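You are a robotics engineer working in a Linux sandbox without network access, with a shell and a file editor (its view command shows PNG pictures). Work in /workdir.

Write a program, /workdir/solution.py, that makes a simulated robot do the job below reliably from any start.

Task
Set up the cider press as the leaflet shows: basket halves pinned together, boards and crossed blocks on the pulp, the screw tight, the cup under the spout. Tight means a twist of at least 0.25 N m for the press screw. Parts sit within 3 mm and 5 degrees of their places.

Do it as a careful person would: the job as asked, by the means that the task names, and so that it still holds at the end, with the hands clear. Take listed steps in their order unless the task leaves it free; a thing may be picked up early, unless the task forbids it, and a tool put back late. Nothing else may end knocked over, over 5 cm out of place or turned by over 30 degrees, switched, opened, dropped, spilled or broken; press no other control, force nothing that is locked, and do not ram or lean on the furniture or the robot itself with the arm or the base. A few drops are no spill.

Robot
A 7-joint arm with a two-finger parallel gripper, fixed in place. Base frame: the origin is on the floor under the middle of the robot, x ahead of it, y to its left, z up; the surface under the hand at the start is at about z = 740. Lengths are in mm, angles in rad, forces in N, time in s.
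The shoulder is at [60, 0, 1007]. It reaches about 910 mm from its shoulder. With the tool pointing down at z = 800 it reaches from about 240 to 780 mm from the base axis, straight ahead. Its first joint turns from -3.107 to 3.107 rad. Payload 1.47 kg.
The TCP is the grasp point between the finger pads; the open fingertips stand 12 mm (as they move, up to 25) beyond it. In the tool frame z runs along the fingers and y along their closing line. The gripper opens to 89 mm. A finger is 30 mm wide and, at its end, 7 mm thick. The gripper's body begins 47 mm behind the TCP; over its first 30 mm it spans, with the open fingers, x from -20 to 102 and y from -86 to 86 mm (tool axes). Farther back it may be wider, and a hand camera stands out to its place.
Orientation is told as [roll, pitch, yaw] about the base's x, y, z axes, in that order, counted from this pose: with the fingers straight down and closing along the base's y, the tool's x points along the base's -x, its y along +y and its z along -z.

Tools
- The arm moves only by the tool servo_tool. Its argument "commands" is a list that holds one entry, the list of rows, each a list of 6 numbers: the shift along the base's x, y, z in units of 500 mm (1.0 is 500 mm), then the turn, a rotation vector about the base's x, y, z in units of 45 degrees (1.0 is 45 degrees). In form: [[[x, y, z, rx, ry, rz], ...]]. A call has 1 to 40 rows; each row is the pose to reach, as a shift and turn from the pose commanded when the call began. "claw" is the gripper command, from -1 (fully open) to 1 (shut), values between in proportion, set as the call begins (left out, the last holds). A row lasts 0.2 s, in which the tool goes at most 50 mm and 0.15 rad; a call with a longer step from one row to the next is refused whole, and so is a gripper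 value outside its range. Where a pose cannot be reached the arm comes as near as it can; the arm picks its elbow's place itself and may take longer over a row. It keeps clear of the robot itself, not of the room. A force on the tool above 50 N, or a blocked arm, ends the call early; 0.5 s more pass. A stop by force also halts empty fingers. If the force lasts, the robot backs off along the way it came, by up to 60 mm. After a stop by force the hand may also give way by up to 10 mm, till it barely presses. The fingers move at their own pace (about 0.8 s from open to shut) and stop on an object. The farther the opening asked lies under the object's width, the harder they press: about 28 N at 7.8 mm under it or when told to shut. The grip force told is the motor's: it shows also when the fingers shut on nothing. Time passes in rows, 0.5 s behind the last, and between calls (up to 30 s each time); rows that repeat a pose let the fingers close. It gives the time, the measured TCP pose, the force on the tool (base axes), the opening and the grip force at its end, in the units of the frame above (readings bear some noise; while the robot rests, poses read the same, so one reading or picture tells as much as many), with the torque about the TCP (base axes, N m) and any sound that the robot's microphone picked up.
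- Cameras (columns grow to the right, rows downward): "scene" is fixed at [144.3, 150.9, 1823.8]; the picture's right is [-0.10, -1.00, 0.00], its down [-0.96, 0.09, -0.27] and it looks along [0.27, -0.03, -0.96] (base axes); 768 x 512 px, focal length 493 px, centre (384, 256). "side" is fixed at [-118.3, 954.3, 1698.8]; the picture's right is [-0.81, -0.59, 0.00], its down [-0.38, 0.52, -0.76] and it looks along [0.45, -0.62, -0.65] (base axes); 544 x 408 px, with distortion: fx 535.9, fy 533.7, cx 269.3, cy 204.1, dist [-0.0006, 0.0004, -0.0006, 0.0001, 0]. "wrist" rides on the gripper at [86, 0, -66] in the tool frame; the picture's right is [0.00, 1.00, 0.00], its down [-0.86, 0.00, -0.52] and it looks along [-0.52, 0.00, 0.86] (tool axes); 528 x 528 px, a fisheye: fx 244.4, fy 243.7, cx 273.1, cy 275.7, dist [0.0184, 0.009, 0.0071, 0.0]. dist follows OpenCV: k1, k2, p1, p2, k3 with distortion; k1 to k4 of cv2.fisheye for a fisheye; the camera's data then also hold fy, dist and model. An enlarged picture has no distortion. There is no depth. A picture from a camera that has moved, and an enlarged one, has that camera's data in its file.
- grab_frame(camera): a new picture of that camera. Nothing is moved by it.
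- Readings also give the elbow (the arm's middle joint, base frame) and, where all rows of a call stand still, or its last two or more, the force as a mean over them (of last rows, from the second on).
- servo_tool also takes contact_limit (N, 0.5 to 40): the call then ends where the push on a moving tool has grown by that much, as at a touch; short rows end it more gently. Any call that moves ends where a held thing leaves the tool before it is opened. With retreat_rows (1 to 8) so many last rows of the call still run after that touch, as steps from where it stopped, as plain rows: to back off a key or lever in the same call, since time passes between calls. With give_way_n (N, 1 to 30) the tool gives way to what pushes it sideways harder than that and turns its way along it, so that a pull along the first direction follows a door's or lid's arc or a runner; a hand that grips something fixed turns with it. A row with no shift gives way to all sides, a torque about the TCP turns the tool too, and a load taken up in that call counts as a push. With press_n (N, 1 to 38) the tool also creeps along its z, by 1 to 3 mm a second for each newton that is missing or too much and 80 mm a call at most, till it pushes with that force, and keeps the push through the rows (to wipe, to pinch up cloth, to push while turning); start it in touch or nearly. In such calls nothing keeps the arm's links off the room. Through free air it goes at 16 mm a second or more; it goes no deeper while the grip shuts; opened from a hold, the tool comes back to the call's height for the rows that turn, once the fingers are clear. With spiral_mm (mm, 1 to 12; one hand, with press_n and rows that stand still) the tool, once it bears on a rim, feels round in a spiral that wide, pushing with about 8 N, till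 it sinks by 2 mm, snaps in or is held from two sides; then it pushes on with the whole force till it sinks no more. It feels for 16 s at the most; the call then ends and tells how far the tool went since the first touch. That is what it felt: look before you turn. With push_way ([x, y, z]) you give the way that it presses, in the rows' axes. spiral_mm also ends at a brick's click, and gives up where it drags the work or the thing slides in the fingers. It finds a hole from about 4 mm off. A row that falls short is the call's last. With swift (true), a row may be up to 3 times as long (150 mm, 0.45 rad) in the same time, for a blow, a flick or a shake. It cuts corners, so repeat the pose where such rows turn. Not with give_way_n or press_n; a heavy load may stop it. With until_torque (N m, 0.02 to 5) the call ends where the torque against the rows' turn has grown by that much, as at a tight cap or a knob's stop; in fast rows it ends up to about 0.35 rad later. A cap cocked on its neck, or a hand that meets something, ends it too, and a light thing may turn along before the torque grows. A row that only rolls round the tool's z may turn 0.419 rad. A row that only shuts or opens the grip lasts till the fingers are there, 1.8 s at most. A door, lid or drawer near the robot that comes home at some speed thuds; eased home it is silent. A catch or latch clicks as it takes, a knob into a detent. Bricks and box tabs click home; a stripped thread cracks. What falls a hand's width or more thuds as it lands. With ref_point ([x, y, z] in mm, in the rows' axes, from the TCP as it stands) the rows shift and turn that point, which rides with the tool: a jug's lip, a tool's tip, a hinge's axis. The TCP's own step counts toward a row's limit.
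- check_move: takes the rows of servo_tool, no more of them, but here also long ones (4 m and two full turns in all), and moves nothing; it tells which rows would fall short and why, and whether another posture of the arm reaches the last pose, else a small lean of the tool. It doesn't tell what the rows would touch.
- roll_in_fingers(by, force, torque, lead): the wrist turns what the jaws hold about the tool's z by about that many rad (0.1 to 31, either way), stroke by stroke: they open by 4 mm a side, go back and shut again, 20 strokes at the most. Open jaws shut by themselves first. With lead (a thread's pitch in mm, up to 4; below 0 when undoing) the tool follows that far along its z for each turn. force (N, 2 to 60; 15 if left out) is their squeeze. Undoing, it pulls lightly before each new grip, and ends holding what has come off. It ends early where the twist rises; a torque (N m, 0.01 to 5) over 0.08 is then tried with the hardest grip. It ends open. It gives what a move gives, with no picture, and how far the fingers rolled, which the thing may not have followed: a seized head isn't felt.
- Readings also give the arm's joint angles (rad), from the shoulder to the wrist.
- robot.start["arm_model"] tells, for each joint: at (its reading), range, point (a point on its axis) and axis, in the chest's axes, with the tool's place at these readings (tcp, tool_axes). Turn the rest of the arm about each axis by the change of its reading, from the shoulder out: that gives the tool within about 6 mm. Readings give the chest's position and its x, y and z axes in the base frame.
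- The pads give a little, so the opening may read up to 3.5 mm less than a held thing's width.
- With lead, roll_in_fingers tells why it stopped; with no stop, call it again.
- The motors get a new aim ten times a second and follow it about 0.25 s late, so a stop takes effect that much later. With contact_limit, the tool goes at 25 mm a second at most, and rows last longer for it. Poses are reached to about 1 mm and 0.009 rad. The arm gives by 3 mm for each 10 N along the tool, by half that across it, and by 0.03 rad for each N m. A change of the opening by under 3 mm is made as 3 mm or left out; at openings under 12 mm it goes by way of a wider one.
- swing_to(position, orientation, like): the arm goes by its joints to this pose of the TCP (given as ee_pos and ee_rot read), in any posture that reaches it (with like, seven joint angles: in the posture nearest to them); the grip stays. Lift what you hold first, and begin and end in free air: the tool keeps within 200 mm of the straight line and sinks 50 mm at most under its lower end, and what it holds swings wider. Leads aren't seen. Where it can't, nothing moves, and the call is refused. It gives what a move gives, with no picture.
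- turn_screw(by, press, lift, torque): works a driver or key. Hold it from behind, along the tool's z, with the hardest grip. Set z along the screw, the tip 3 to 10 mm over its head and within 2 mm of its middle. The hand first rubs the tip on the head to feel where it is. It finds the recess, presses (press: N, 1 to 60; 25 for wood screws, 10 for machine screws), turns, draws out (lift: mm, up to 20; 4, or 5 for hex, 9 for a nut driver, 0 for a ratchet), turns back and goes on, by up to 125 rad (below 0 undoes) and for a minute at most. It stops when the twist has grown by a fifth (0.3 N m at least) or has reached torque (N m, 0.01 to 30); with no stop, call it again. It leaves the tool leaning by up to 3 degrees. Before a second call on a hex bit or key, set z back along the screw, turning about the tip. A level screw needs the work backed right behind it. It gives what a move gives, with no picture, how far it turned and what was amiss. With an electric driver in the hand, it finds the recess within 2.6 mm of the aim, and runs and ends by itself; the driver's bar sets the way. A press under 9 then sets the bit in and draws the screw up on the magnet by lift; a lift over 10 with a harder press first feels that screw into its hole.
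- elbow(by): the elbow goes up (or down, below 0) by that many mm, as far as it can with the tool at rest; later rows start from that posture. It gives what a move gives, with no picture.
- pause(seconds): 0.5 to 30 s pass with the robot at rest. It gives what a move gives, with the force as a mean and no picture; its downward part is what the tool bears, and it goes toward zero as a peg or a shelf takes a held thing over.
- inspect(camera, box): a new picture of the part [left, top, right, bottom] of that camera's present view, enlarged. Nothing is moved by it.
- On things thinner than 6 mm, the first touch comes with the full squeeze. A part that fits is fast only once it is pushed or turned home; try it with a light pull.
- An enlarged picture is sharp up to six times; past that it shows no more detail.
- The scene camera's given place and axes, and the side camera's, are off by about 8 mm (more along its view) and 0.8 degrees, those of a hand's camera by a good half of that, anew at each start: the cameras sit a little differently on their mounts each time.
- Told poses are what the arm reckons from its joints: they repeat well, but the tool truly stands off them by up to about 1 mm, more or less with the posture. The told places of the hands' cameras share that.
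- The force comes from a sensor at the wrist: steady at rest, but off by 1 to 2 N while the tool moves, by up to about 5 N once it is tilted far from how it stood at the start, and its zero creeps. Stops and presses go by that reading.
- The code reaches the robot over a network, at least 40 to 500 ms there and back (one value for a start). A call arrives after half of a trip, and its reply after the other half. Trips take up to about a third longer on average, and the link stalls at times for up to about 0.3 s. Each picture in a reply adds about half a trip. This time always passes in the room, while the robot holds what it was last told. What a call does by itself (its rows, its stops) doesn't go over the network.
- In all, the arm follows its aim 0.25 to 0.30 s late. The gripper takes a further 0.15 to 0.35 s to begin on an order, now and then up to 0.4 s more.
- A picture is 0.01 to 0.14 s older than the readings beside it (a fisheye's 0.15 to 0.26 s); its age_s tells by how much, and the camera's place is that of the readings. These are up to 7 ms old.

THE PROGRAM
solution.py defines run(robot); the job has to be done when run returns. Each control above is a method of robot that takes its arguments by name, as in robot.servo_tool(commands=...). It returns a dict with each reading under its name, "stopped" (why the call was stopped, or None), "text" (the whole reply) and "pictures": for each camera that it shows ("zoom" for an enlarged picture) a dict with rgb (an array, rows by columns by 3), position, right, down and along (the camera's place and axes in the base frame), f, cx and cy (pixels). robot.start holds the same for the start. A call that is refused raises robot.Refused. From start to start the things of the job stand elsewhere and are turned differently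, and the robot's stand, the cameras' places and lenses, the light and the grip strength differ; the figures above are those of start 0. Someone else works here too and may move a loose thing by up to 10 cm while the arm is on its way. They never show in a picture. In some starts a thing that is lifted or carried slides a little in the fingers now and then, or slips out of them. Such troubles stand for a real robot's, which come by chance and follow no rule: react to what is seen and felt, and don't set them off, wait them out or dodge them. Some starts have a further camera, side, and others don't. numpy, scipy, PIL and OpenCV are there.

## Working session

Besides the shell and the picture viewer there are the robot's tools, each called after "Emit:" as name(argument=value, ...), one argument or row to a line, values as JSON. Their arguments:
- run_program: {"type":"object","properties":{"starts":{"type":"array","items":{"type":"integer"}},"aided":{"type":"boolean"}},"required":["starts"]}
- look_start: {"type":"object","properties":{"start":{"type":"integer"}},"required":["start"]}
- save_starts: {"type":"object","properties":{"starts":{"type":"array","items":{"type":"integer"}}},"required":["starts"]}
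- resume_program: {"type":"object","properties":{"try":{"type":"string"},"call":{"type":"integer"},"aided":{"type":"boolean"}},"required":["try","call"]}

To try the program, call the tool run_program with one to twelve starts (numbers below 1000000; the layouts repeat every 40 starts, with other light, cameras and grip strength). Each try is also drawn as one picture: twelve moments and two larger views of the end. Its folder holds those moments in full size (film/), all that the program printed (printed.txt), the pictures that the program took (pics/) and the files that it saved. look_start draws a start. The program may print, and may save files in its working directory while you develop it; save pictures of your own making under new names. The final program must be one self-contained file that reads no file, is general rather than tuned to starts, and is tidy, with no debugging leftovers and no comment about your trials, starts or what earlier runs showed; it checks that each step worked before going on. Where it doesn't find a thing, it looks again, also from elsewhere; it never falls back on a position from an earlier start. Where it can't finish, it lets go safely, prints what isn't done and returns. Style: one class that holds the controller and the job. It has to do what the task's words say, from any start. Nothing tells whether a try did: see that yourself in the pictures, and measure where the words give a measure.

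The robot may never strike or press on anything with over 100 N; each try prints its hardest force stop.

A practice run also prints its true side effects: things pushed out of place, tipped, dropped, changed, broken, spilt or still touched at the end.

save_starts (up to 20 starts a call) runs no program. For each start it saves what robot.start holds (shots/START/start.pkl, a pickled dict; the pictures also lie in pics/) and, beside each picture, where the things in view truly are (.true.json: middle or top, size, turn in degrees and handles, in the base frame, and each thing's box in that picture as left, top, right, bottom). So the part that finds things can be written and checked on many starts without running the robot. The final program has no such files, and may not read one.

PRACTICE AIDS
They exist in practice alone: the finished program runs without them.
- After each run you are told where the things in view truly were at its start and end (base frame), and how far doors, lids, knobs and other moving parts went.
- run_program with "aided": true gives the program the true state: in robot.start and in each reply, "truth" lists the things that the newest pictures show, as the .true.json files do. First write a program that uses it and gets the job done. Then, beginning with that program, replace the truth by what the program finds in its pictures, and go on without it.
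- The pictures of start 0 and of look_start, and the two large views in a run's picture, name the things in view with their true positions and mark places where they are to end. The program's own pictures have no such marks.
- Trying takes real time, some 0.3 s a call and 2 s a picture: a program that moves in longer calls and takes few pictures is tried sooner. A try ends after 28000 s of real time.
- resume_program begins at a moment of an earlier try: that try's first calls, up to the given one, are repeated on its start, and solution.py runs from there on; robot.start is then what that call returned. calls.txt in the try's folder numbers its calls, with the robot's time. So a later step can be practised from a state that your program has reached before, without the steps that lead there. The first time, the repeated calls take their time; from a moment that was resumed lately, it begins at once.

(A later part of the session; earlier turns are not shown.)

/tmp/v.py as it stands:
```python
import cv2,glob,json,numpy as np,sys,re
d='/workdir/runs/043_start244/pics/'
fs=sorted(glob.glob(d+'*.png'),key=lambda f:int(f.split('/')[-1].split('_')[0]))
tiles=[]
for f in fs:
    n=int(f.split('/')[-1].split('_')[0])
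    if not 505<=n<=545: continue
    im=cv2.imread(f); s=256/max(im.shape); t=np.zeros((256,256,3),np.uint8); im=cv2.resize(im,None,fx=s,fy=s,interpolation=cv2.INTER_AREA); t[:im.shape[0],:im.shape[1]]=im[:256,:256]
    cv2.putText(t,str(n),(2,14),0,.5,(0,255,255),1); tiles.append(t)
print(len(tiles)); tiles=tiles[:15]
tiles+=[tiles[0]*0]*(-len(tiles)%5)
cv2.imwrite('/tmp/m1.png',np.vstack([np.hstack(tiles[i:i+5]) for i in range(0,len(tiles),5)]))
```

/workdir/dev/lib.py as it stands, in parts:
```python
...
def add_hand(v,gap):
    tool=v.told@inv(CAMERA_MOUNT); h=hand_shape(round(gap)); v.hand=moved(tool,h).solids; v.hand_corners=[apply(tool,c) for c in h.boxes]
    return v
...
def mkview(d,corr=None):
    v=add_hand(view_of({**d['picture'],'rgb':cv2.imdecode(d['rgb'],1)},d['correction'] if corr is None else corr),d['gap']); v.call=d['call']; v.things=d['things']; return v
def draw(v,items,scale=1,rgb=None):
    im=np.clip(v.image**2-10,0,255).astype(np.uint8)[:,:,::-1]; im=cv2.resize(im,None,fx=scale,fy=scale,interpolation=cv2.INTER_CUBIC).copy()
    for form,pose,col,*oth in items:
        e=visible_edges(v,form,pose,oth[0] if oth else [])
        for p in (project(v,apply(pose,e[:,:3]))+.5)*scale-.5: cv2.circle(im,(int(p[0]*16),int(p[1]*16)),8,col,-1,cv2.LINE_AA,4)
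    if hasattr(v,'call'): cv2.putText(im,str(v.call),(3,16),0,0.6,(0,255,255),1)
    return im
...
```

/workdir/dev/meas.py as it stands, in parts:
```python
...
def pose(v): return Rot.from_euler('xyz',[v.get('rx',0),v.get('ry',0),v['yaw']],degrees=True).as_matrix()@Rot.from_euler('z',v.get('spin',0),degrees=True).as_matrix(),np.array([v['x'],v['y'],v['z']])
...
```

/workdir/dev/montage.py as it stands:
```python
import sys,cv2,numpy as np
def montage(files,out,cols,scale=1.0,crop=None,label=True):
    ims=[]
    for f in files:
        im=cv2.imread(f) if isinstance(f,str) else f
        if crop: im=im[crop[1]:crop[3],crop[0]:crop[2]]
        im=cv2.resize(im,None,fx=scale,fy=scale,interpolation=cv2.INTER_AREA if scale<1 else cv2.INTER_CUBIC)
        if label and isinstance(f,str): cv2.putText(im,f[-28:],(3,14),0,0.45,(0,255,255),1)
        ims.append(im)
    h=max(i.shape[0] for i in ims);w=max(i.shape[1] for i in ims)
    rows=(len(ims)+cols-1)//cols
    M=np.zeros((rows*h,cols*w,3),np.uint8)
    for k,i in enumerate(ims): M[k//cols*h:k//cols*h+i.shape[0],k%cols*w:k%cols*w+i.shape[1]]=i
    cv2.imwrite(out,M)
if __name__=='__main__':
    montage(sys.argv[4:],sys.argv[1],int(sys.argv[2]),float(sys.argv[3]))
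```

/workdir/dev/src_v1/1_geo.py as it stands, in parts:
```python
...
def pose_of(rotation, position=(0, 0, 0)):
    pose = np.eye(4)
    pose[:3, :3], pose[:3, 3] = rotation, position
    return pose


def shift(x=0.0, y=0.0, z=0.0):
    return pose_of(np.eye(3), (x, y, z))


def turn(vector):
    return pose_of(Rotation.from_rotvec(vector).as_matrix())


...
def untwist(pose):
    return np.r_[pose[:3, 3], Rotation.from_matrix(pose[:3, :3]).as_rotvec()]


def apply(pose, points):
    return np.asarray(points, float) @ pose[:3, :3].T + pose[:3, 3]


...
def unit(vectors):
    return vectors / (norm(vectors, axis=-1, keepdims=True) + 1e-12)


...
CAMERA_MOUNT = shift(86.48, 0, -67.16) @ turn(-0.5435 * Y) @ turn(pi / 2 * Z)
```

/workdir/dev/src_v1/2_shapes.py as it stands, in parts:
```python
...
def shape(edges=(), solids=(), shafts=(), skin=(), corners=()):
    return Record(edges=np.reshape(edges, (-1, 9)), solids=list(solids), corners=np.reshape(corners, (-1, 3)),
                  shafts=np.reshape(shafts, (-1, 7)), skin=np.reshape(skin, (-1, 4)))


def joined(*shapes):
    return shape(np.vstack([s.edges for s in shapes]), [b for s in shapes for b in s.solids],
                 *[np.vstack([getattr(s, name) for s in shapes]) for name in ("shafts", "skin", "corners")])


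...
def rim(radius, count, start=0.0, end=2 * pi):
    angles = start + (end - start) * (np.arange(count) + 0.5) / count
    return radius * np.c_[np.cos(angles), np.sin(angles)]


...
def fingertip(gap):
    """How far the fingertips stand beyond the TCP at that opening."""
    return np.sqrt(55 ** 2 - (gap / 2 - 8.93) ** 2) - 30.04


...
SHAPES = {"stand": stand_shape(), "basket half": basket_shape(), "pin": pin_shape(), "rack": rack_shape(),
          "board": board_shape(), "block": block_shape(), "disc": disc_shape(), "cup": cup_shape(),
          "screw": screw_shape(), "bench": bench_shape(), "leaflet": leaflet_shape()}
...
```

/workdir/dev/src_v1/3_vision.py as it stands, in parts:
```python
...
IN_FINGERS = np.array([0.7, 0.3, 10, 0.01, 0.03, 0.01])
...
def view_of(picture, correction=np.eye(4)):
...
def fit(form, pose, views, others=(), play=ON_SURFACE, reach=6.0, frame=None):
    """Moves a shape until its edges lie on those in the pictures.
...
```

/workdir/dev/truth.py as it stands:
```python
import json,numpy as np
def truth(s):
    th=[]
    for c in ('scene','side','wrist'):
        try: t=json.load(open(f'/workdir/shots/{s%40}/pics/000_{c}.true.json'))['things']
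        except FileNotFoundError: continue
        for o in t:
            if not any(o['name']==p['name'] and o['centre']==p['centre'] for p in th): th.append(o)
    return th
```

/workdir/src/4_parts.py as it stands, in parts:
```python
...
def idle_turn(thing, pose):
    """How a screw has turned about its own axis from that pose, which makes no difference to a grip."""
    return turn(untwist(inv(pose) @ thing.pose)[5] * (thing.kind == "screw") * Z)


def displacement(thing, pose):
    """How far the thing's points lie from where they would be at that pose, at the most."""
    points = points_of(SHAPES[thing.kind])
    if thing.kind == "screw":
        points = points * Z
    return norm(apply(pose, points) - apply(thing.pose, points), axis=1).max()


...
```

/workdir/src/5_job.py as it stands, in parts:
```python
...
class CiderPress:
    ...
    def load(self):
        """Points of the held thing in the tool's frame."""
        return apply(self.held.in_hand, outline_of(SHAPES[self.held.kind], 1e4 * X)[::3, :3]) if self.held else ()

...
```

View /tmp/m1.png

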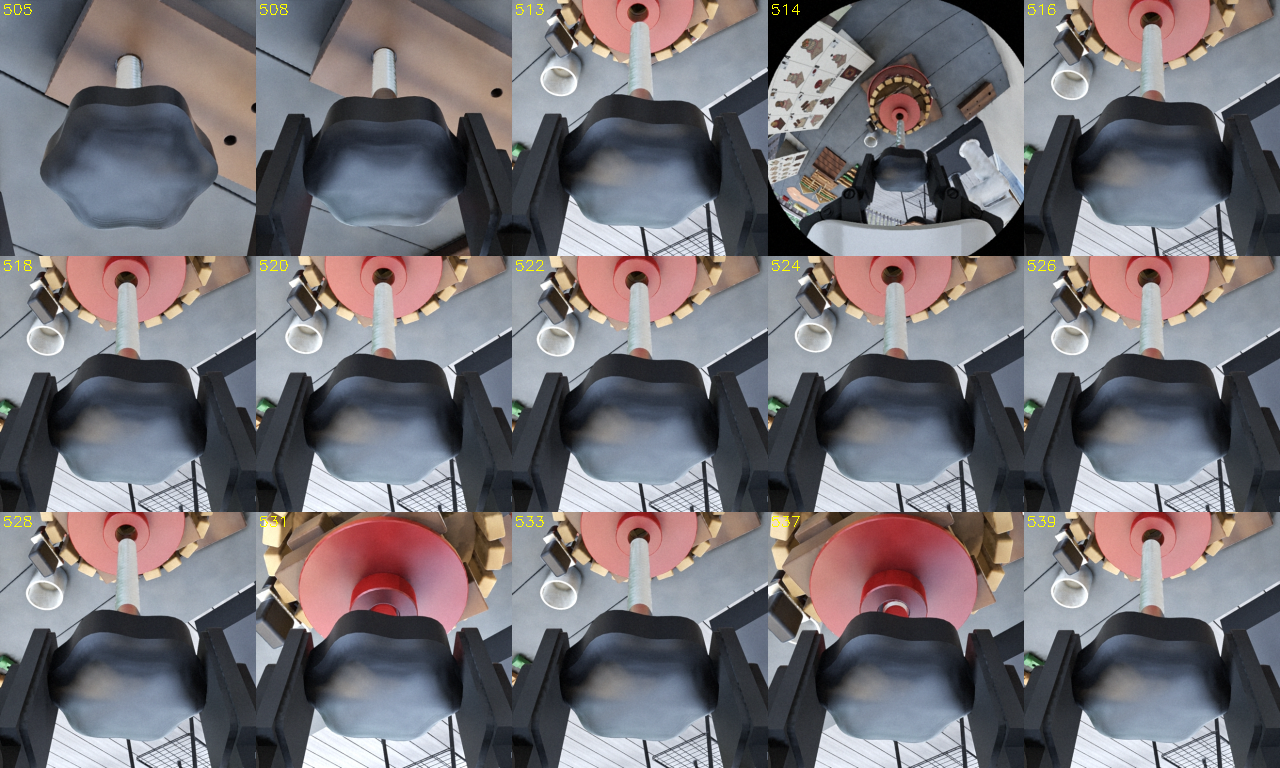

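```bash
cd /workdir/dev; sed -i 's/505<=n<=545/540<=n<=592/; s/tiles\[:15\]/tiles[:20]/' /tmp/v.py; python3 /tmp/v.py; cd ..; grep -n "^SEARCH\|^WAY_IN" -A3 src/4_parts.py | cut -c1-140; grep -n "def track_held" -A16 src/5_job.py | grep -v "#D" | cut -d- -f2-; python3 - <<'E'
import json,glob
for n in range(505,575):
    for f in glob.glob(f'/workdir/runs/043_start244/pics/{n}_*.json'):
        c=json.load(open(f)); print(n,c['position'],end='; ')
E
```

```text
21
141:WAY_IN = {"basket half": [(0, 0, 128), (0, 0, 22)], "pin": [(0, 0, 52)],
142-          "board": [(-2, 0, 47), (-2, 0, 39), (-2, 0, 22), (0.4, 0, 14)], "block": [(0, 0, 45), (0, 0, 12)],
143-          "disc": [(0, 0, 40), (0, 0, 12)], "screw": [(0, 0, 103), (0, 0, 87)],
144-          "cup": [(24, 0, 70), (24, 0, 4), (0, 0, 4)]}
--
146:SEARCH = np.array([(0, 0, 0), (0, 0, 0), (1.8, 0, 0), (-1.5, 0, 0), (0.4, 1.4, 0), (0.4, -1.4, 0),
147-                   (3.4, 0, 0), (-3, 0, 0), (1, 3, 0), (1, -3, 0)])
148-# Lean, height, fingertip height and cost of grips whose pads span two staves of the basket, and touch no third.
149-# In the last two a half hangs askew.
713:    def track_held(self):
        """Follows the held thing where it has slid down between the pads or swung about their middle."""
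        thing = self.held
        view = self.look(thing)
        thing.pose, closing = self.tool @ thing.in_hand, self.tool[:3, 1]
        across = unit(np.cross(closing, Z))
        frame = pose_of(np.c_[across, closing, np.cross(across, closing)], self.between_pads())
        play = IN_FINGERS * {"basket half": [1, 1, 1, 3, 1, 2], "pin": [1, 1, 1, 1, 3, 1]}.get(thing.kind, 1)
        starts = [shift(z=-slide) @ thing.pose for slide in (0, 8, 15)]
        found = self.best_fit(SHAPES[thing.kind], starts, [view], 0.05, play=play, frame=frame)
        if found.quality > 0.35 and displacement(thing, found.pose) > 1:
            thing.pose, thing.in_hand = found.pose, inv(self.tool) @ found.pose

    # ------------------------------------------------------------ taking and placing

    def grip_costs(self, grips, paths, gaps, obstacles, limit):
505 [221.6, -246.0, 966.9]; 508 [222.5, -247.9, 932.4]; 513 [579.9, 43.0, 1197.0]; 514 [579.7, 43.0, 1197.0]; 516 [580.8, 43.5, 1180.5]; 518 [581.2, 41.7, 1172.5]; 520 [581.1, 41.9, 1177.4]; 522 [581.1, 42.7, 1172.7]; 524 [579.5, 42.0, 1177.8]; 526 [579.2, 41.8, 1172.3]; 528 [582.5, 43.3, 1177.5]; 531 [583.9, 40.9, 1095.6]; 533 [580.2, 40.7, 1177.4]; 537 [580.6, 40.7, 1097.8]; 539 [581.3, 43.2, 1176.5]; 542 [581.4, 43.6, 1097.6]; 544 [578.4, 42.2, 1176.9]; 547 [577.9, 42.3, 1098.0]; 549 [584.0, 40.7, 1176.6]; 553 [584.9, 42.0, 1097.5]; 555 [580.1, 39.4, 1176.9]; 558 [580.2, 38.8, 1097.6]; 560 [580.8, 45.1, 1176.9]; 563 [581.6, 45.0, 1098.0]; 567 [220.8, -248.5, 988.4]; 570 [220.7, -249.7, 987.1]; 572 [221.1, -248.6, 968.5]; 574 [220.4, -249.3, 988.3]; 
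```

View /tmp/m1.png

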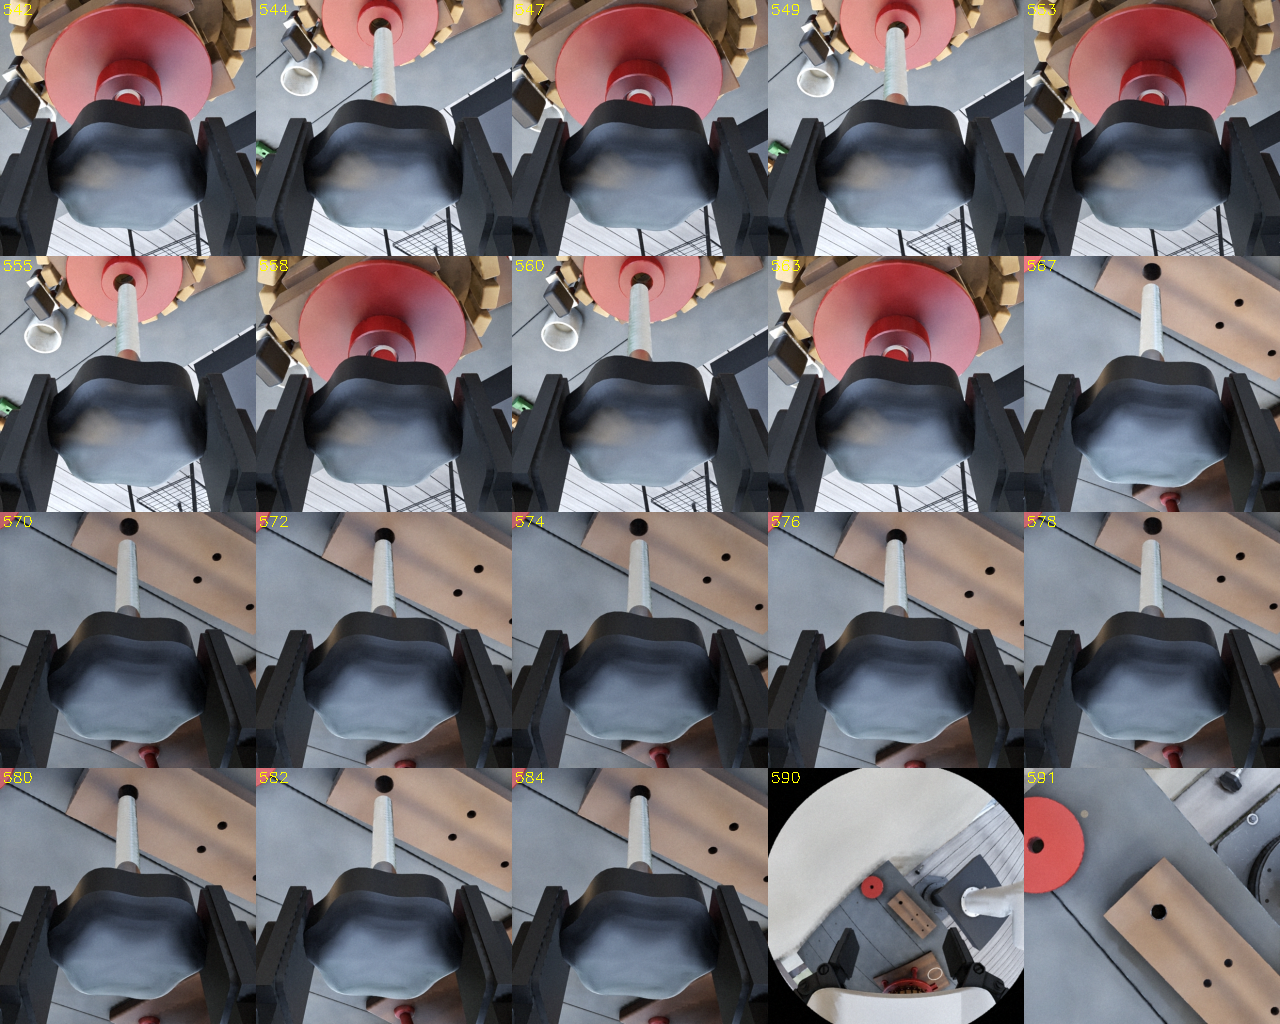

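```bash
cd /workdir
grep -n "IN_FINGERS\b" src/*.py | head -3 | cut -c1-150; grep -n "def screw_shape" -A10 src/2_shapes.py | cut -d- -f2-; grep -n "def between_pads" -A12 src/5_job.py | grep -v "#D" | cut -d- -f2-; grep -n "def idle_turn" -A11 src/4_parts.py | cut -d- -f2-; sed -n 69,82p src/3_vision.py; cd dev; export OMP_NUM_THREADS=1; cat > held244.py <<'E'
from lib import *
import json
D='/workdir/runs/043_start244/pics/'
def pic(n,gap=52):
    f=glob.glob(D+f'{n}_*.json')[0]; c={k:(np.array(v) if isinstance(v,list) else v) for k,v in json.load(open(f)).items()}; c['rgb']=cv2.imread(f[:-5]+'.png')[:,:,::-1]
    v=add_hand(view_of(c),gap); v.call=n; return v
form=SHAPES['screw']
if __name__=='__main__':
    v=pic(508); tool=v.told@inv(CAMERA_MOUNT)
    f=max((fit(form,shift(295,-199,740)@turn(a*Z),[v],reach=8,play=np.array([8,8,8,.002,.002,.5])) for a in np.arange(0,1.05,.15)),key=lambda f:f.quality); print(f.quality,untwist(f.pose),untwist(tool))
    ih=inv(tool)@f.pose; ims=[]
    for n in (513,516,518,520,522,524,526,528,531,533,537,539,544,549,555,560,563,567,570,572,576,584):
        v=pic(n); tool=v.told@inv(CAMERA_MOUNT); pose=tool@ih; closing=tool[:3,1]; across=unit(np.cross(closing,Z))
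        frame=pose_of(np.c_[across,closing,np.cross(across,closing)],apply(pose,[0,0,115]))
        fs=[fit(form,shift(z=-s)@pose,[v],play=IN_FINGERS,frame=frame) for s in (0,8,15)]; f=max(fs,key=lambda g:g.quality+.05*(g is fs[0]))
        if f.quality>.35 and displacement(Record(kind='screw',pose=pose),f.pose)>1: ih=inv(tool)@f.pose
        print(n,round(f.quality,2),f.count,'tip',apply(ih,[0,0,0]).round(1),'knob',apply(ih,[0,0,115]).round(1),'world',apply(tool@ih,[0,0,0]).round(1))
        if n in (513,518,528,572): ims.append(cv2.resize(draw(v,[(form,tool@ih,(0,255,0))],1),(420,420)))
    cv2.imwrite('/tmp/m1.png',np.hstack(ims))
E
PYTHONPATH=.:$PYTHONPATH python3 held244.py | tr -s ' '
```

```text
src/3_vision.py:6:IN_FINGERS = np.array([0.7, 0.3, 10, 0.01, 0.03, 0.01])
src/5_job.py:720:        play = IN_FINGERS * {"basket half": [1, 1, 1, 3, 1, 2], "pin": [1, 1, 1, 1, 3, 1]}.get(thing.kind, 1)
175:def screw_shape():
    """Origin at the tip, z toward the knob, x toward a lobe."""
    angles = np.linspace(0, 2 * pi, 61)
    lobes = (26.9 + 1.9 * np.cos(6 * angles))[:, None] * np.c_[np.cos(angles), np.sin(angles)]
    outline = [shape([*(a + b) / 2, z, *unit(b - a), 0, *ANY])
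               for z in (109.3, 120.4) for a, b in zip(lobes, lobes[1:])]
    return joined(*outline, solid(rim(25.5, 18), 109, 121), drum(13, 94.3, 106.1), solid(rim(5.3, 10), 0, 94),
                  shape(shafts=[[0, 0, 5, 0, 0, 72, 5.2], [0, 0, 74, 0, 0, 94, 5.85]]), arc(3.4, 0),
                  paint(rim(18, 6), 122, BLACK), paint(lobes[:60:5], 115, BLACK), paint(rim(20, 6), 108, BLACK))


701:    def between_pads(self):
        """The middle of the pads' contact."""
        return apply(self.tool, [0, 0, fingertip(self.gap) - 7])

    def track_gripped(self, thing):
        """Fits a thing that the fingers have just shut on. They roll a toppled basket half onto two of its staves."""
        view, pads = self.look(thing), shift(*self.between_pads())
        if thing.kind == "basket half" and toppled(thing):
            starts = [pads @ turn(angle * thing.pose[:3, 2]) @ inv(pads) @ thing.pose for angle in (0, -0.15, 0.15)]
            thing.pose = self.best_fit(SHAPES[thing.kind], starts, [view], play=ROLLED, frame=pads).pose
        self.track(thing, view, 6, 1.0 if toppled(thing) else 0.02)

    def track_held(self):
122:def idle_turn(thing, pose):
    """How a screw has turned about its own axis from that pose, which makes no difference to a grip."""
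    return turn(untwist(inv(pose) @ thing.pose)[5] * (thing.kind == "screw") * Z)


def displacement(thing, pose):
    """How far the thing's points lie from where they would be at that pose, at the most."""
    points = points_of(SHAPES[thing.kind])
    if thing.kind == "screw":
        points = points * Z
    return norm(apply(pose, points) - apply(thing.pose, points), axis=1).max()

def outline_of(form, eye):
    """The shape's edges, with the flanks of its round shafts as seen from the eye."""
    pieces = [form.edges]
    for *ends, radius in form.shafts:
        a, b = np.reshape(ends, (2, 3))
        axis = unit(b - a)
        toward = (eye - a) - ((eye - a) @ axis) * axis
        lean = min(radius / norm(toward), 0.99)
        for side in (-1, 1):
            offset = radius * (lean * unit(toward) + side * np.sqrt(1 - lean ** 2) * np.cross(axis, unit(toward)))
            pieces.append(stroke(a + offset, b + offset, step=min(3, norm(b - a) / 8)).edges)
    return np.vstack(pieces)


0.7393926399208318 [ 295.09 -199.06 744.03 0. -0. 0.06] [ 294.5 -200.06 865.2 0.9 -3.01 -0.01]
513 0.46 129 tip [ 1.8 0.5 120.5] knob [-0.7 0.6 5.6] world [ 515.6 98. 1009.3]
516 0.54 122 tip [ 3.1 0.5 120. ] knob [-0.5 0.6 5.1] world [515.9 99.3 994.3]
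518 0.51 126 tip [ 3.1 0.5 120. ] knob [-0.5 0.6 5.1] world [514.3 100.2 987.8]
520 0.48 126 tip [ 3.1 0.5 120. ] knob [-0.5 0.6 5.1] world [514.7 101. 992.8]
522 0.47 126 tip [ 3.1 0.5 120. ] knob [-0.5 0.6 5.1] world [513.6 99.7 987.8]
524 0.51 126 tip [ 3.1 0.5 120. ] knob [-0.5 0.6 5.1] world [512.3 100.5 993.2]
526 0.5 126 tip [ 3.1 0.5 120. ] knob [-0.5 0.6 5.1] world [512.5 100.9 987.7]
528 0.49 126 tip [ 3.1 0.5 120. ] knob [-0.5 0.6 5.1] world [514.3 100.3 992.8]
531 0.31 126 tip [ 3.1 0.5 120. ] knob [-0.5 0.6 5.1] world [516.5 99. 911. ]
533 0.51 126 tip [ 3.1 0.5 120. ] knob [-0.5 0.6 5.1] world [513.5 99.8 992.9]
537 0.32 125 tip [ 3.1 0.5 120. ] knob [-0.5 0.6 5.1] world [511.9 99.8 914. ]
539 0.48 124 tip [ 3.1 0.5 120. ] knob [-0.5 0.6 5.1] world [512.6 102.3 992.7]
544 0.47 124 tip [ 3.1 0.5 120. ] knob [-0.5 0.6 5.1] world [509.7 100.7 992.9]
549 0.52 124 tip [ 3.1 0.5 120. ] knob [-0.5 0.6 5.1] world [515.8 100.8 992.9]
555 0.49 124 tip [ 3.1 0.5 120. ] knob [-0.5 0.6 5.1] world [511.2 98. 993. ]
560 0.49 126 tip [ 3.1 0.5 120. ] knob [-0.5 0.6 5.1] world [512.9 104.8 993. ]
563 0.3 126 tip [ 3.1 0.5 120. ] knob [-0.5 0.6 5.1] world [513. 103.2 913.9]
567 0.52 126 tip [ 3.1 0.5 120. ] knob [-0.5 0.6 5.1] world [ 295.3 -199.2 804. ]
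570 0.62 126 tip [ 3.1 0.5 120. ] knob [-0.5 0.6 5.1] world [ 296.4 -199.6 803.4]
572 0.65 126 tip [ 3.1 0.5 120. ] knob [-0.5 0.6 5.1] world [ 296.8 -198.5 784.8]
576 0.65 126 tip [ 3.1 0.5 120. ] knob [-0.5 0.6 5.1] world [ 296. -198.8 784.7]
584 0.65 126 tip [ 3.1 0.5 120. ] knob [-0.5 0.6 5.1] world [ 296. -199. 784.7]
```

View /tmp/m1.png

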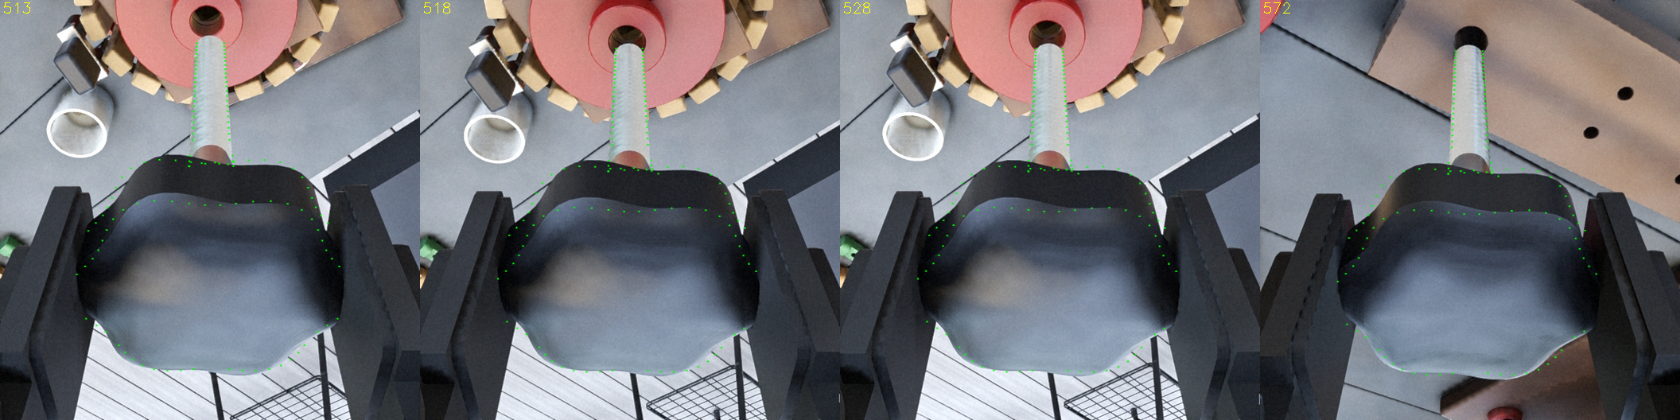

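```bash
cd /workdir; grep -n "^def arc" -A5 src/2_shapes.py | cut -d- -f2-; grep -n "^def hidden" -A22 src/2_shapes.py | cut -d- -f2- | head -24; grep -n "^def visible_edges" -A9 src/3_vision.py | cut -d- -f2-; cat dev/heldeval.py | cut -c1-220 | head -30; grep -n "views\|things" dev/hook.py | cut -c1-260 | head
```

```text
45:def arc(radius, z, change=ANY, start=0.0, end=2 * pi):
    count = int(np.clip(radius * (end - start) / 3, 14, 90))
    x, y = rim(1, count, start, end).T
    return shape(np.c_[radius * x, radius * y, z + 0 * x, -y, x, 0 * x, np.tile(change, (count, 1))])


238:def hidden(points, eye, solids):
    """Which points the solids hide from the eye."""
    if not solids or not len(points):
        return np.zeros(len(points), bool)
    starts = np.cumsum([0] + [len(s) for s in solids[:-1]])
    planes = np.vstack(solids)
    here = planes[:, :3] @ points.T + planes[:, 3:] + 0.4
    rise = (planes[:, :3] @ eye + planes[:, 3] + 0.4)[:, None] - here + 1e-9
    crossing = -here / rise
    enters = np.maximum.reduceat(np.where(rise < 0, crossing, 0), starts)
    leaves = np.minimum.reduceat(np.where(rise < 0, 1, crossing), starts)
    return (np.maximum(enters, 0) < np.minimum(leaves, 1)).any(axis=0)


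STAVE_PITCH = radians(17.66)
EYES = [(12.1, -83, 98), (12.1, 83, 98)]
SHAPES = {"stand": stand_shape(), "basket half": basket_shape(), "pin": pin_shape(), "rack": rack_shape(),
          "board": board_shape(), "block": block_shape(), "disc": disc_shape(), "cup": cup_shape(),
          "screw": screw_shape(), "bench": bench_shape(), "leaflet": leaflet_shape()}
FROM_ABOVE = {**SHAPES, "pin": pin_top_shape()}

83:def visible_edges(view, form, pose, others):
    """The edges that this view can show, in the shape's own frame."""
    eye = view.pose[:3, 3]
    own_eye = apply(inv(pose), eye)
    edges = outline_of(form, own_eye)
    edges = edges[norm(np.cross(edges[:, 3:6], unit(own_eye - edges[:, :3])), axis=1) > 0.2]
    edges = edges[in_picture(view, project(view, apply(pose, edges[:, :3])))]
    edges = edges[~hidden(edges[:, :3], own_eye, form.solids)]
    return edges[~hidden(apply(pose, edges[:, :3]), eye, view.hand + others)]

import sys; sys.path.insert(0,'/workdir/dev'); from lib import *
import os
def sequences():
    for f in sorted(glob.glob('/workdir/runs/0*/views.pkl')):
        n=int(f.split('/')[-2][:3])
        if n<20 or n==22: continue
        V=pickle.load(open(f,'rb')); seq=None
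        for i,d in enumerate(V):
            h=[(k,p) for k,p,held in d['things'] if held]
            if not h or not d['truth']:
                if seq and len(seq['views'])>1: yield seq
                seq=None; continue
            k,p=h[0]
            if seq is None: seq=dict(run=f.split('/')[-2],kind=k,views=[V[i-1]],first=p,tool=None)
            if d['picture']['f']>300:
                seq['views'].append(d)
                if seq['tool'] is None: seq['first']=p; seq['tool']=1
if __name__=='__main__':
    S=[s for s in sequences() if s['tool']]
    for s in S:
        for d in s['views']: d['things']=[t for t in d['things'] if t[2]]; d['truth']=[o for o in d['truth'] if NAMES.get(o['name'])==s['kind']]
    pickle.dump(S,open('/workdir/dev/held.pkl','wb')); print(Counter(s['kind'] for s in S),sum(len(s['views']) for s in S))
5:_D = Record(lookouts=[], views=[], truth=[], calls=0, time=0, file=None, t0=_time.time())
24:    _D.views.append(dict(call=_D.calls, rgb=cv2.imencode('.png', _D.picture['rgb'])[1], picture={k: v for k, v in _D.picture.items() if k != 'rgb'}, gap=job.gap, correction=job.correction,
25:        things=[(t.kind, (job.tool @ t.in_hand if t is job.held else t.pose).copy(), t is job.held) for t in ([job.stand] if job.stand else []) + job.things], truth=_D.truth))
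69:    pickle.dump(_D.views, open('views.pkl', 'wb')); pickle.dump(_STATES, open('states.pkl', 'wb')); pickle.dump(_D.lookouts, open('lookouts.pkl', 'wb'))
```

```bash
cd /workdir/dev; export OMP_NUM_THREADS=1; cat > screweval.py <<'E'
from lib import *
import os,held244
if not os.path.exists('/tmp/sc.pkl'):
    S=[]
    for f in sorted(glob.glob('/workdir/runs/0*/views.pkl')):
        if int(f.split('/')[-2][:3])<31: continue
        V=pickle.load(open(f,'rb')); seq=[]
        for d in V+[dict(things=[])]:
            h=[p for k,p,held in d['things'] if held and k=='screw']
            if h and d['picture']['f']>300 and h[0][2,2]>.98 and h[0][2,3]>880: seq.append(({**d,'things':[],'truth':[o for o in d['truth'] if 'screw' in o['name']]},h[0]))
            elif not h and seq: S.append((f.split('/')[-2],seq)); seq=[]
    pickle.dump(S,open('/tmp/sc.pkl','wb'))
S=pickle.load(open('/tmp/sc.pkl','rb'))
old=SHAPES['screw']
def tipped(z,n): 
    x,y=rim(1,n).T; return joined(old,shape(np.c_[5.2*x,5.2*y,z+0*x,-y,x,0*x,np.zeros((n,3))]))
def step(form,v,ih,roll,gap=52,swing=1):
    tool=v.pose@inv(CAMERA_MOUNT); pose=tool@ih; closing=tool[:3,1]; across=unit(np.cross(closing,Z))
    frame=pose_of(np.c_[across,closing,np.cross(across,closing)],apply(tool,[0,0,fingertip(gap)-7]))
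    fs=[fit(form,shift(z=-s)@pose,[v],play=IN_FINGERS*[1,1,1,1,swing,roll],frame=frame) for s in (0,8,15)]; f=max(fs,key=lambda g:g.quality+.05*(g is fs[0]))
    return f,tool
def replay(form,views,ih,roll):
    out=[]
    for v in views:
        f,tool=step(form,v,ih,roll); t=Record(kind='screw',pose=tool@ih)
        if f.quality>.35 and displacement(t,f.pose)>1: ih=inv(tool)@f.pose@inv(idle_turn(Record(kind='screw',pose=f.pose),t.pose))
        out.append((f.quality,(inv(tool)@f.pose)[:3,3],(tool@ih)[:3,3],f.pose[:3,3],unit(np.cross(tool[:3,1],Z))))
    return out
if __name__=='__main__':
    variants={'old':(old,1),'roll':(old,26),'tip':(tipped(2,40),1),'both':(tipped(2,40),26)}
    vs=[held244.pic(n) for n in (513,516,518,520,528,533,567,570,572)]; v=held244.pic(508); tool=v.told@inv(CAMERA_MOUNT)
    ih=inv(tool)@shift(295.09,-199.06,744.03)@turn(.06*Z); print('start',ih[:3,3].round(1))
    for k,(form,roll) in variants.items(): print(k,' '.join(f'{q:.2f}:{p[0]:.1f},{p[2]:.0f}' for q,p,*_ in replay(form,vs,ih,roll)))
    R={k:[] for k in variants}
    for name,seq in S:
        vs=[mkview(d) for d,p in seq[:2]]; ih=inv(vs[0].pose@inv(CAMERA_MOUNT))@seq[0][1]
        ref=seq[-1][1][:3,3]
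        for k,(form,roll) in variants.items():
            q,_,kept,raw,ac=replay(form,vs,ih,roll)[-1]; R[k].append((q,raw@ac,raw[2]))
    print(len(S),'sequences')
    for k in variants:
        a=np.array(R[k]); d=a-np.array(R['old']); print(k,'q',a[:,0].mean().round(2),a[:,0].min().round(2),'across mean/sd',d[:,1].mean().round(2),d[:,1].std().round(2),'z',d[:,2].mean().round(2),d[:,2].std().round(2))
    d=np.array(R['both'])-np.array(R['old'])
    for (name,seq),x,o in zip(S,d,R['old']):
        if abs(x[1])>1.5 or len(seq)>3: print(name,len(seq),round(o[0],2),x.round(1))
E
PYTHONPATH=.:$PYTHONPATH python3 screweval.py | tr -s ' '
```

```text
start [ -1.1 -0.1 121.2]
old 0.48:1.5,121 0.51:2.5,120 0.46:2.2,120 0.43:2.0,120 0.45:1.9,120 0.47:2.6,120 0.55:2.9,120 0.65:2.6,120 0.64:2.6,120
roll 0.56:-0.9,121 0.59:-1.0,121 0.57:-1.3,121 0.56:-1.4,121 0.55:-1.3,121 0.64:-1.1,121 0.71:-1.0,121 0.82:-1.0,121 0.84:-0.8,121
tip 0.48:-2.9,121 0.48:-2.8,121 0.45:-2.5,120 0.44:-3.0,121 0.45:-2.2,119 0.48:-2.3,120 0.54:-0.1,121 0.61:-2.1,120 0.60:-2.0,120
both 0.56:-2.8,121 0.61:-2.8,121 0.61:-3.0,121 0.52:-2.9,121 0.54:-2.9,121 0.64:-2.6,121 0.67:-2.6,121 0.79:-2.6,121 0.77:-2.4,121
71 sequences
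old q 0.77 0.51 across mean/sd 0.0 0.0 z 0.0 0.0
roll q 0.78 0.59 across mean/sd 0.05 0.66 z 0.02 0.13
tip q 0.75 0.49 across mean/sd 1.24 1.74 z 0.19 0.3
both q 0.76 0.57 across mean/sd 1.17 1.5 z 0.16 0.28
031_start101 3 0.91 [-0.1 2.5 0.4]
031_start70 3 0.84 [-0. 2.2 0.3]
031_start74 3 0.75 [-0.1 3.8 0.6]
031_start77 3 0.79 [-0. 2.3 0.4]
032_start110 3 0.79 [0. 2.7 0.5]
032_start116 7 0.81 [-0. 0.4 0.1]
032_start117 3 0.84 [-0. 3.1 0.5]
032_start80 3 0.77 [0. 2.8 0.4]
034_start82 3 0.8 [-0. 2.6 0.5]
034_start86 7 0.71 [0.1 5.5 1. ]
034_start88 3 0.81 [-0.1 2.3 0.4]
035_start123 3 0.66 [ 0.2 1.7 -0.2]
035_start90 3 0.81 [-0.1 2.8 0.5]
035_start91 3 0.76 [-0. 2.9 0.5]
035_start94 5 0.68 [0.1 1.6 0.2]
035_start95 3 0.76 [-0. 2.4 0.4]
035_start97 3 0.83 [-0. 2.9 0.6]
038_start122 3 0.75 [0. 2.2 0.4]
038_start126 21 0.65 [-0.1 0.1 -0.1]
038_start126 3 0.72 [0.1 3. 0.4]
038_start128 3 0.8 [-0. 1.5 0.3]
038_start148 3 0.51 [ 0.1 -3.7 0.4]
038_start187 3 0.72 [0. 4.4 1. ]
039_start200 3 0.79 [0. 2.9 0.5]
039_start206 5 0.84 [-0. 0.5 0.1]
039_start210 3 0.71 [-0. 2.1 0.3]
039_start211 3 0.8 [-0. 3.6 0.6]
041_start218 3 0.77 [-0. 2.5 0.4]
042_start227 7 0.71 [-0.1 -1. -0.2]
042_start229 3 0.73 [-0.1 2.5 0.4]
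042_start230 3 0.76 [-0. 2.8 0.4]
042_start234 3 0.77 [-0.1 2.5 0.5]
042_start258 3 0.77 [0. 2.9 0.5]
```

```bash
cd /workdir/dev; export OMP_NUM_THREADS=1; sed -i "s/variants={.*/variants={'old':(old,26),'z3.5':(tipped(3.5,40),26),'z4.5':(tipped(4.5,40),26),'both':(tipped(5.5,40),26)}/; s/if abs(x\[1\])>1.5 or len(seq)>3/if len(seq)>3/" screweval.py; PYTHONPATH=.:$PYTHONPATH python3 screweval.py | tr -s ' ' | cut -c1-130; grep -A75 "grip screw" ../runs/038_start126/dbg.txt | grep "short\|SETB\|grip\|bias" | cut -c1-135 | tr -s ' ' | head -22
```

```text
start [ -1.1 -0.1 121.2]
old 0.56:-0.9,121 0.59:-1.0,121 0.57:-1.3,121 0.56:-1.4,121 0.55:-1.3,121 0.64:-1.1,121 0.71:-1.0,121 0.82:-1.0,121 0.84:-0.8,121
z3.5 0.54:-2.1,121 0.61:-2.1,121 0.57:-2.2,121 0.53:-2.2,121 0.55:-2.2,121 0.56:-1.7,121 0.69:-1.8,121 0.82:-1.8,121 0.80:-1.6,121
z4.5 0.56:-1.6,121 0.62:-1.6,121 0.55:-1.6,121 0.55:-1.7,121 0.56:-1.6,121 0.63:-1.3,121 0.72:-1.3,121 0.84:-1.3,121 0.84:-1.1,121
both 0.57:-1.1,121 0.63:-1.1,121 0.55:-1.2,121 0.54:-1.2,121 0.56:-1.2,121 0.63:-0.8,121 0.73:-0.8,121 0.84:-0.8,121 0.85:-0.7,121
71 sequences
old q 0.78 0.59 across mean/sd 0.0 0.0 z 0.0 0.0
z3.5 q 0.77 0.57 across mean/sd 0.66 1.31 z 0.14 0.21
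z4.5 q 0.77 0.61 across mean/sd 0.24 1.68 z 0.13 0.32
both q 0.77 0.61 across mean/sd -0.29 1.79 z 0.1 0.35
032_start116 7 0.82 [-0. -0.6 -0.1]
034_start86 7 0.7 [0.1 2. 0.1]
035_start94 5 0.74 [0. 2.1 0.2]
038_start126 21 0.59 [0.1 7.8 2.1]
039_start206 5 0.81 [-0. -0.4 -0. ]
042_start227 7 0.71 [0.1 4.6 0.9]
478 grip screw [-5.9 -11.2 74.2 | 43.2 -71.4 51.5] 25 5.39 to [423.5 276.5 746.1 | -82.5 -12.6 60.3] 
488 bias 11.6 E(-0.8 -0.6 -0.9) z3.6 
496 short 0.1 [ 1.7 -0.5 0. ] E(-1.5 -0.8 -0.8) z6.2
499 grip screw [-5.4 -5.3 120.9 | 19.3 -47.4 41.5] 63 1.75 to [0.0 0.0 162.0 | 0.0 0.0 0.0] 
511 bias 52.0 E(-0.4 -0.0 0.7) z5.6 
520 short 79.2 [0.7 0.2 0.1] E(1.2 -5.7 -1.3) z241.2
524 short 79.1 [ 0.5 -0.3 0.5] E(1.0 -5.6 -1.4) z241.1
528 short 79.2 [0.6 0. 0.4] E(1.6 -5.5 -1.3) z241.2
532 short 79.2 [0.6 0.1 0.3] E(0.6 -5.2 -1.3) z241.2
536 short 79.0 [0.7 0. 0.4] E(1.0 -5.0 -1.5) z241.0
540 short 79.4 [0.3 0.1 0.2] E(0.6 -4.9 -1.1) z241.4
544 short 79.2 [0.7 0.2 0.1] E(0.5 -5.3 -1.3) z241.2
548 short 79.2 [ 0.7 -0.2 0.2] E(1.6 -5.1 -1.3) z241.2
552 short 79.1 [ 0.8 -0.2 0.3] E(0.6 -5.6 -1.4) z241.1
556 short 79.3 [0.7 0.1 0.2] E(1.4 -5.2 -1.2) z241.3
556 SETBACK the screw did not go down into its place
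564 short 0.5 [ 1. -0.6 1.3] E(-0.5 -0.3 0.7) z6.1
570 grip screw [-4.1 -2.7 123.1 | 8.8 -29.1 32.9] 63 2.0 to [0.0 0.0 162.0 | 0.0 0.0 0.0] 
581 bias 52.0 E(-0.7 -0.5 0.0) z4.7 
583 SETBACK the screw has slipped out
597 grip screw [-18.7 -6.9 49.3 | 102.6 18.2 -127.1] 22 11.18 to [423.4 276.6 746.1 | -89.1 19.6 93.7] 
609 bias 11.6 E(-0.1 -0.7 0.2) z3.4 
```

```bash
cd /workdir/dev; export OMP_NUM_THREADS=1; cat > /tmp/s2.py <<'E'
from screweval import *
import screweval
A=[(n,seq) for n,seq in S if seq[0][0]['truth']]
data=[]
for n,seq in A:
    seq=[(d,p) for d,p in seq if d['truth'] and p[2,3]>975][:3]
    if len(seq)>=2: data.append((n,[mkview(d) for d,p in seq],seq))
print(len(data))
def run(form,roll,swing):
    E=[]
    for n,vs,seq in data:
        ih=inv(vs[0].pose@inv(CAMERA_MOUNT))@seq[0][1]
        for v in vs:
            f,tool=step(form,v,ih,roll,swing=swing); t=Record(kind='screw',pose=tool@ih)
            if f.quality>.35 and displacement(t,f.pose)>1: ih=inv(tool)@f.pose@inv(idle_turn(Record(kind='screw',pose=f.pose),t.pose))
        ac=unit(np.cross(tool[:3,1],Z)); e=apply(tool@ih,[0,0,61.5])-seq[-1][0]['truth'][0]['centre']
        E.append((e@ac,e@tool[:3,1],e[2],np.degrees(np.arccos(-tool[2,2])),np.degrees(np.arccos((tool@ih)[2,2]))-seq[-1][0]['truth'][0]['tilt']))
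    return np.array(E)
for name,form,roll,swing in [('v2',old,1,1),('roll',old,26,1)]+[(f'z{z} n{n} s{s}',tipped(z,n),26,s) for z,n,s in ((1,40,1),(2,40,1),(3,40,1),(4,40,1),(5,40,1),(2,40,2),(3,40,2),(3,80,2),(4,40,2))]:
    E=run(form,roll,swing); st=E[:,3]>35
    print(name,'flat grips: mean/sd/max',*np.round([E[~st,0].mean(),E[~st,0].std(),abs(E[~st,0]).max()],2),'| leaned',*np.round([E[st,0].mean(),E[st,0].std(),abs(E[st,0]).max()],2),'| z',E[:,2].mean().round(1),'tilt err',abs(E[:,4]).mean().round(2),flush=True)
print(st.sum(),(~st).sum())
E
PYTHONPATH=.:$PYTHONPATH python3 /tmp/s2.py | tr -s ' ' | cut -c1-150
```

```text
47
v2 flat grips: mean/sd/max 0.09 1.26 3.73 | leaned -0.07 1.32 5.84 | z 0.2 tilt err 0.52
roll flat grips: mean/sd/max -0.04 0.97 1.69 | leaned -0.04 1.29 6.0 | z 0.2 tilt err 0.52
z1 n40 s1 flat grips: mean/sd/max 0.52 0.96 2.24 | leaned 0.9 1.66 5.93 | z 0.4 tilt err 0.74
z2 n40 s1 flat grips: mean/sd/max 0.15 1.02 1.95 | leaned 0.88 1.6 6.16 | z 0.4 tilt err 0.6
z3 n40 s1 flat grips: mean/sd/max -0.03 0.93 1.69 | leaned 0.61 1.61 7.03 | z 0.3 tilt err 0.48
z4 n40 s1 flat grips: mean/sd/max -0.17 0.78 1.69 | leaned 0.35 0.87 2.91 | z 0.3 tilt err 0.54
z5 n40 s1 flat grips: mean/sd/max -0.49 0.79 1.69 | leaned 0.26 0.93 2.62 | z 0.3 tilt err 0.51
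z2 n40 s2 flat grips: mean/sd/max 0.13 1.0 1.92 | leaned 1.27 1.2 3.98 | z 0.5 tilt err 0.79
z3 n40 s2 flat grips: mean/sd/max -0.2 1.14 2.62 | leaned 1.04 1.2 3.8 | z 0.5 tilt err 0.75
z3 n80 s2 flat grips: mean/sd/max -0.03 0.93 1.69 | leaned 1.06 0.8 2.57 | z 0.5 tilt err 0.61
z4 n40 s2 flat grips: mean/sd/max -0.11 0.86 1.69 | leaned 0.75 1.08 3.3 | z 0.4 tilt err 0.65
32 15
```

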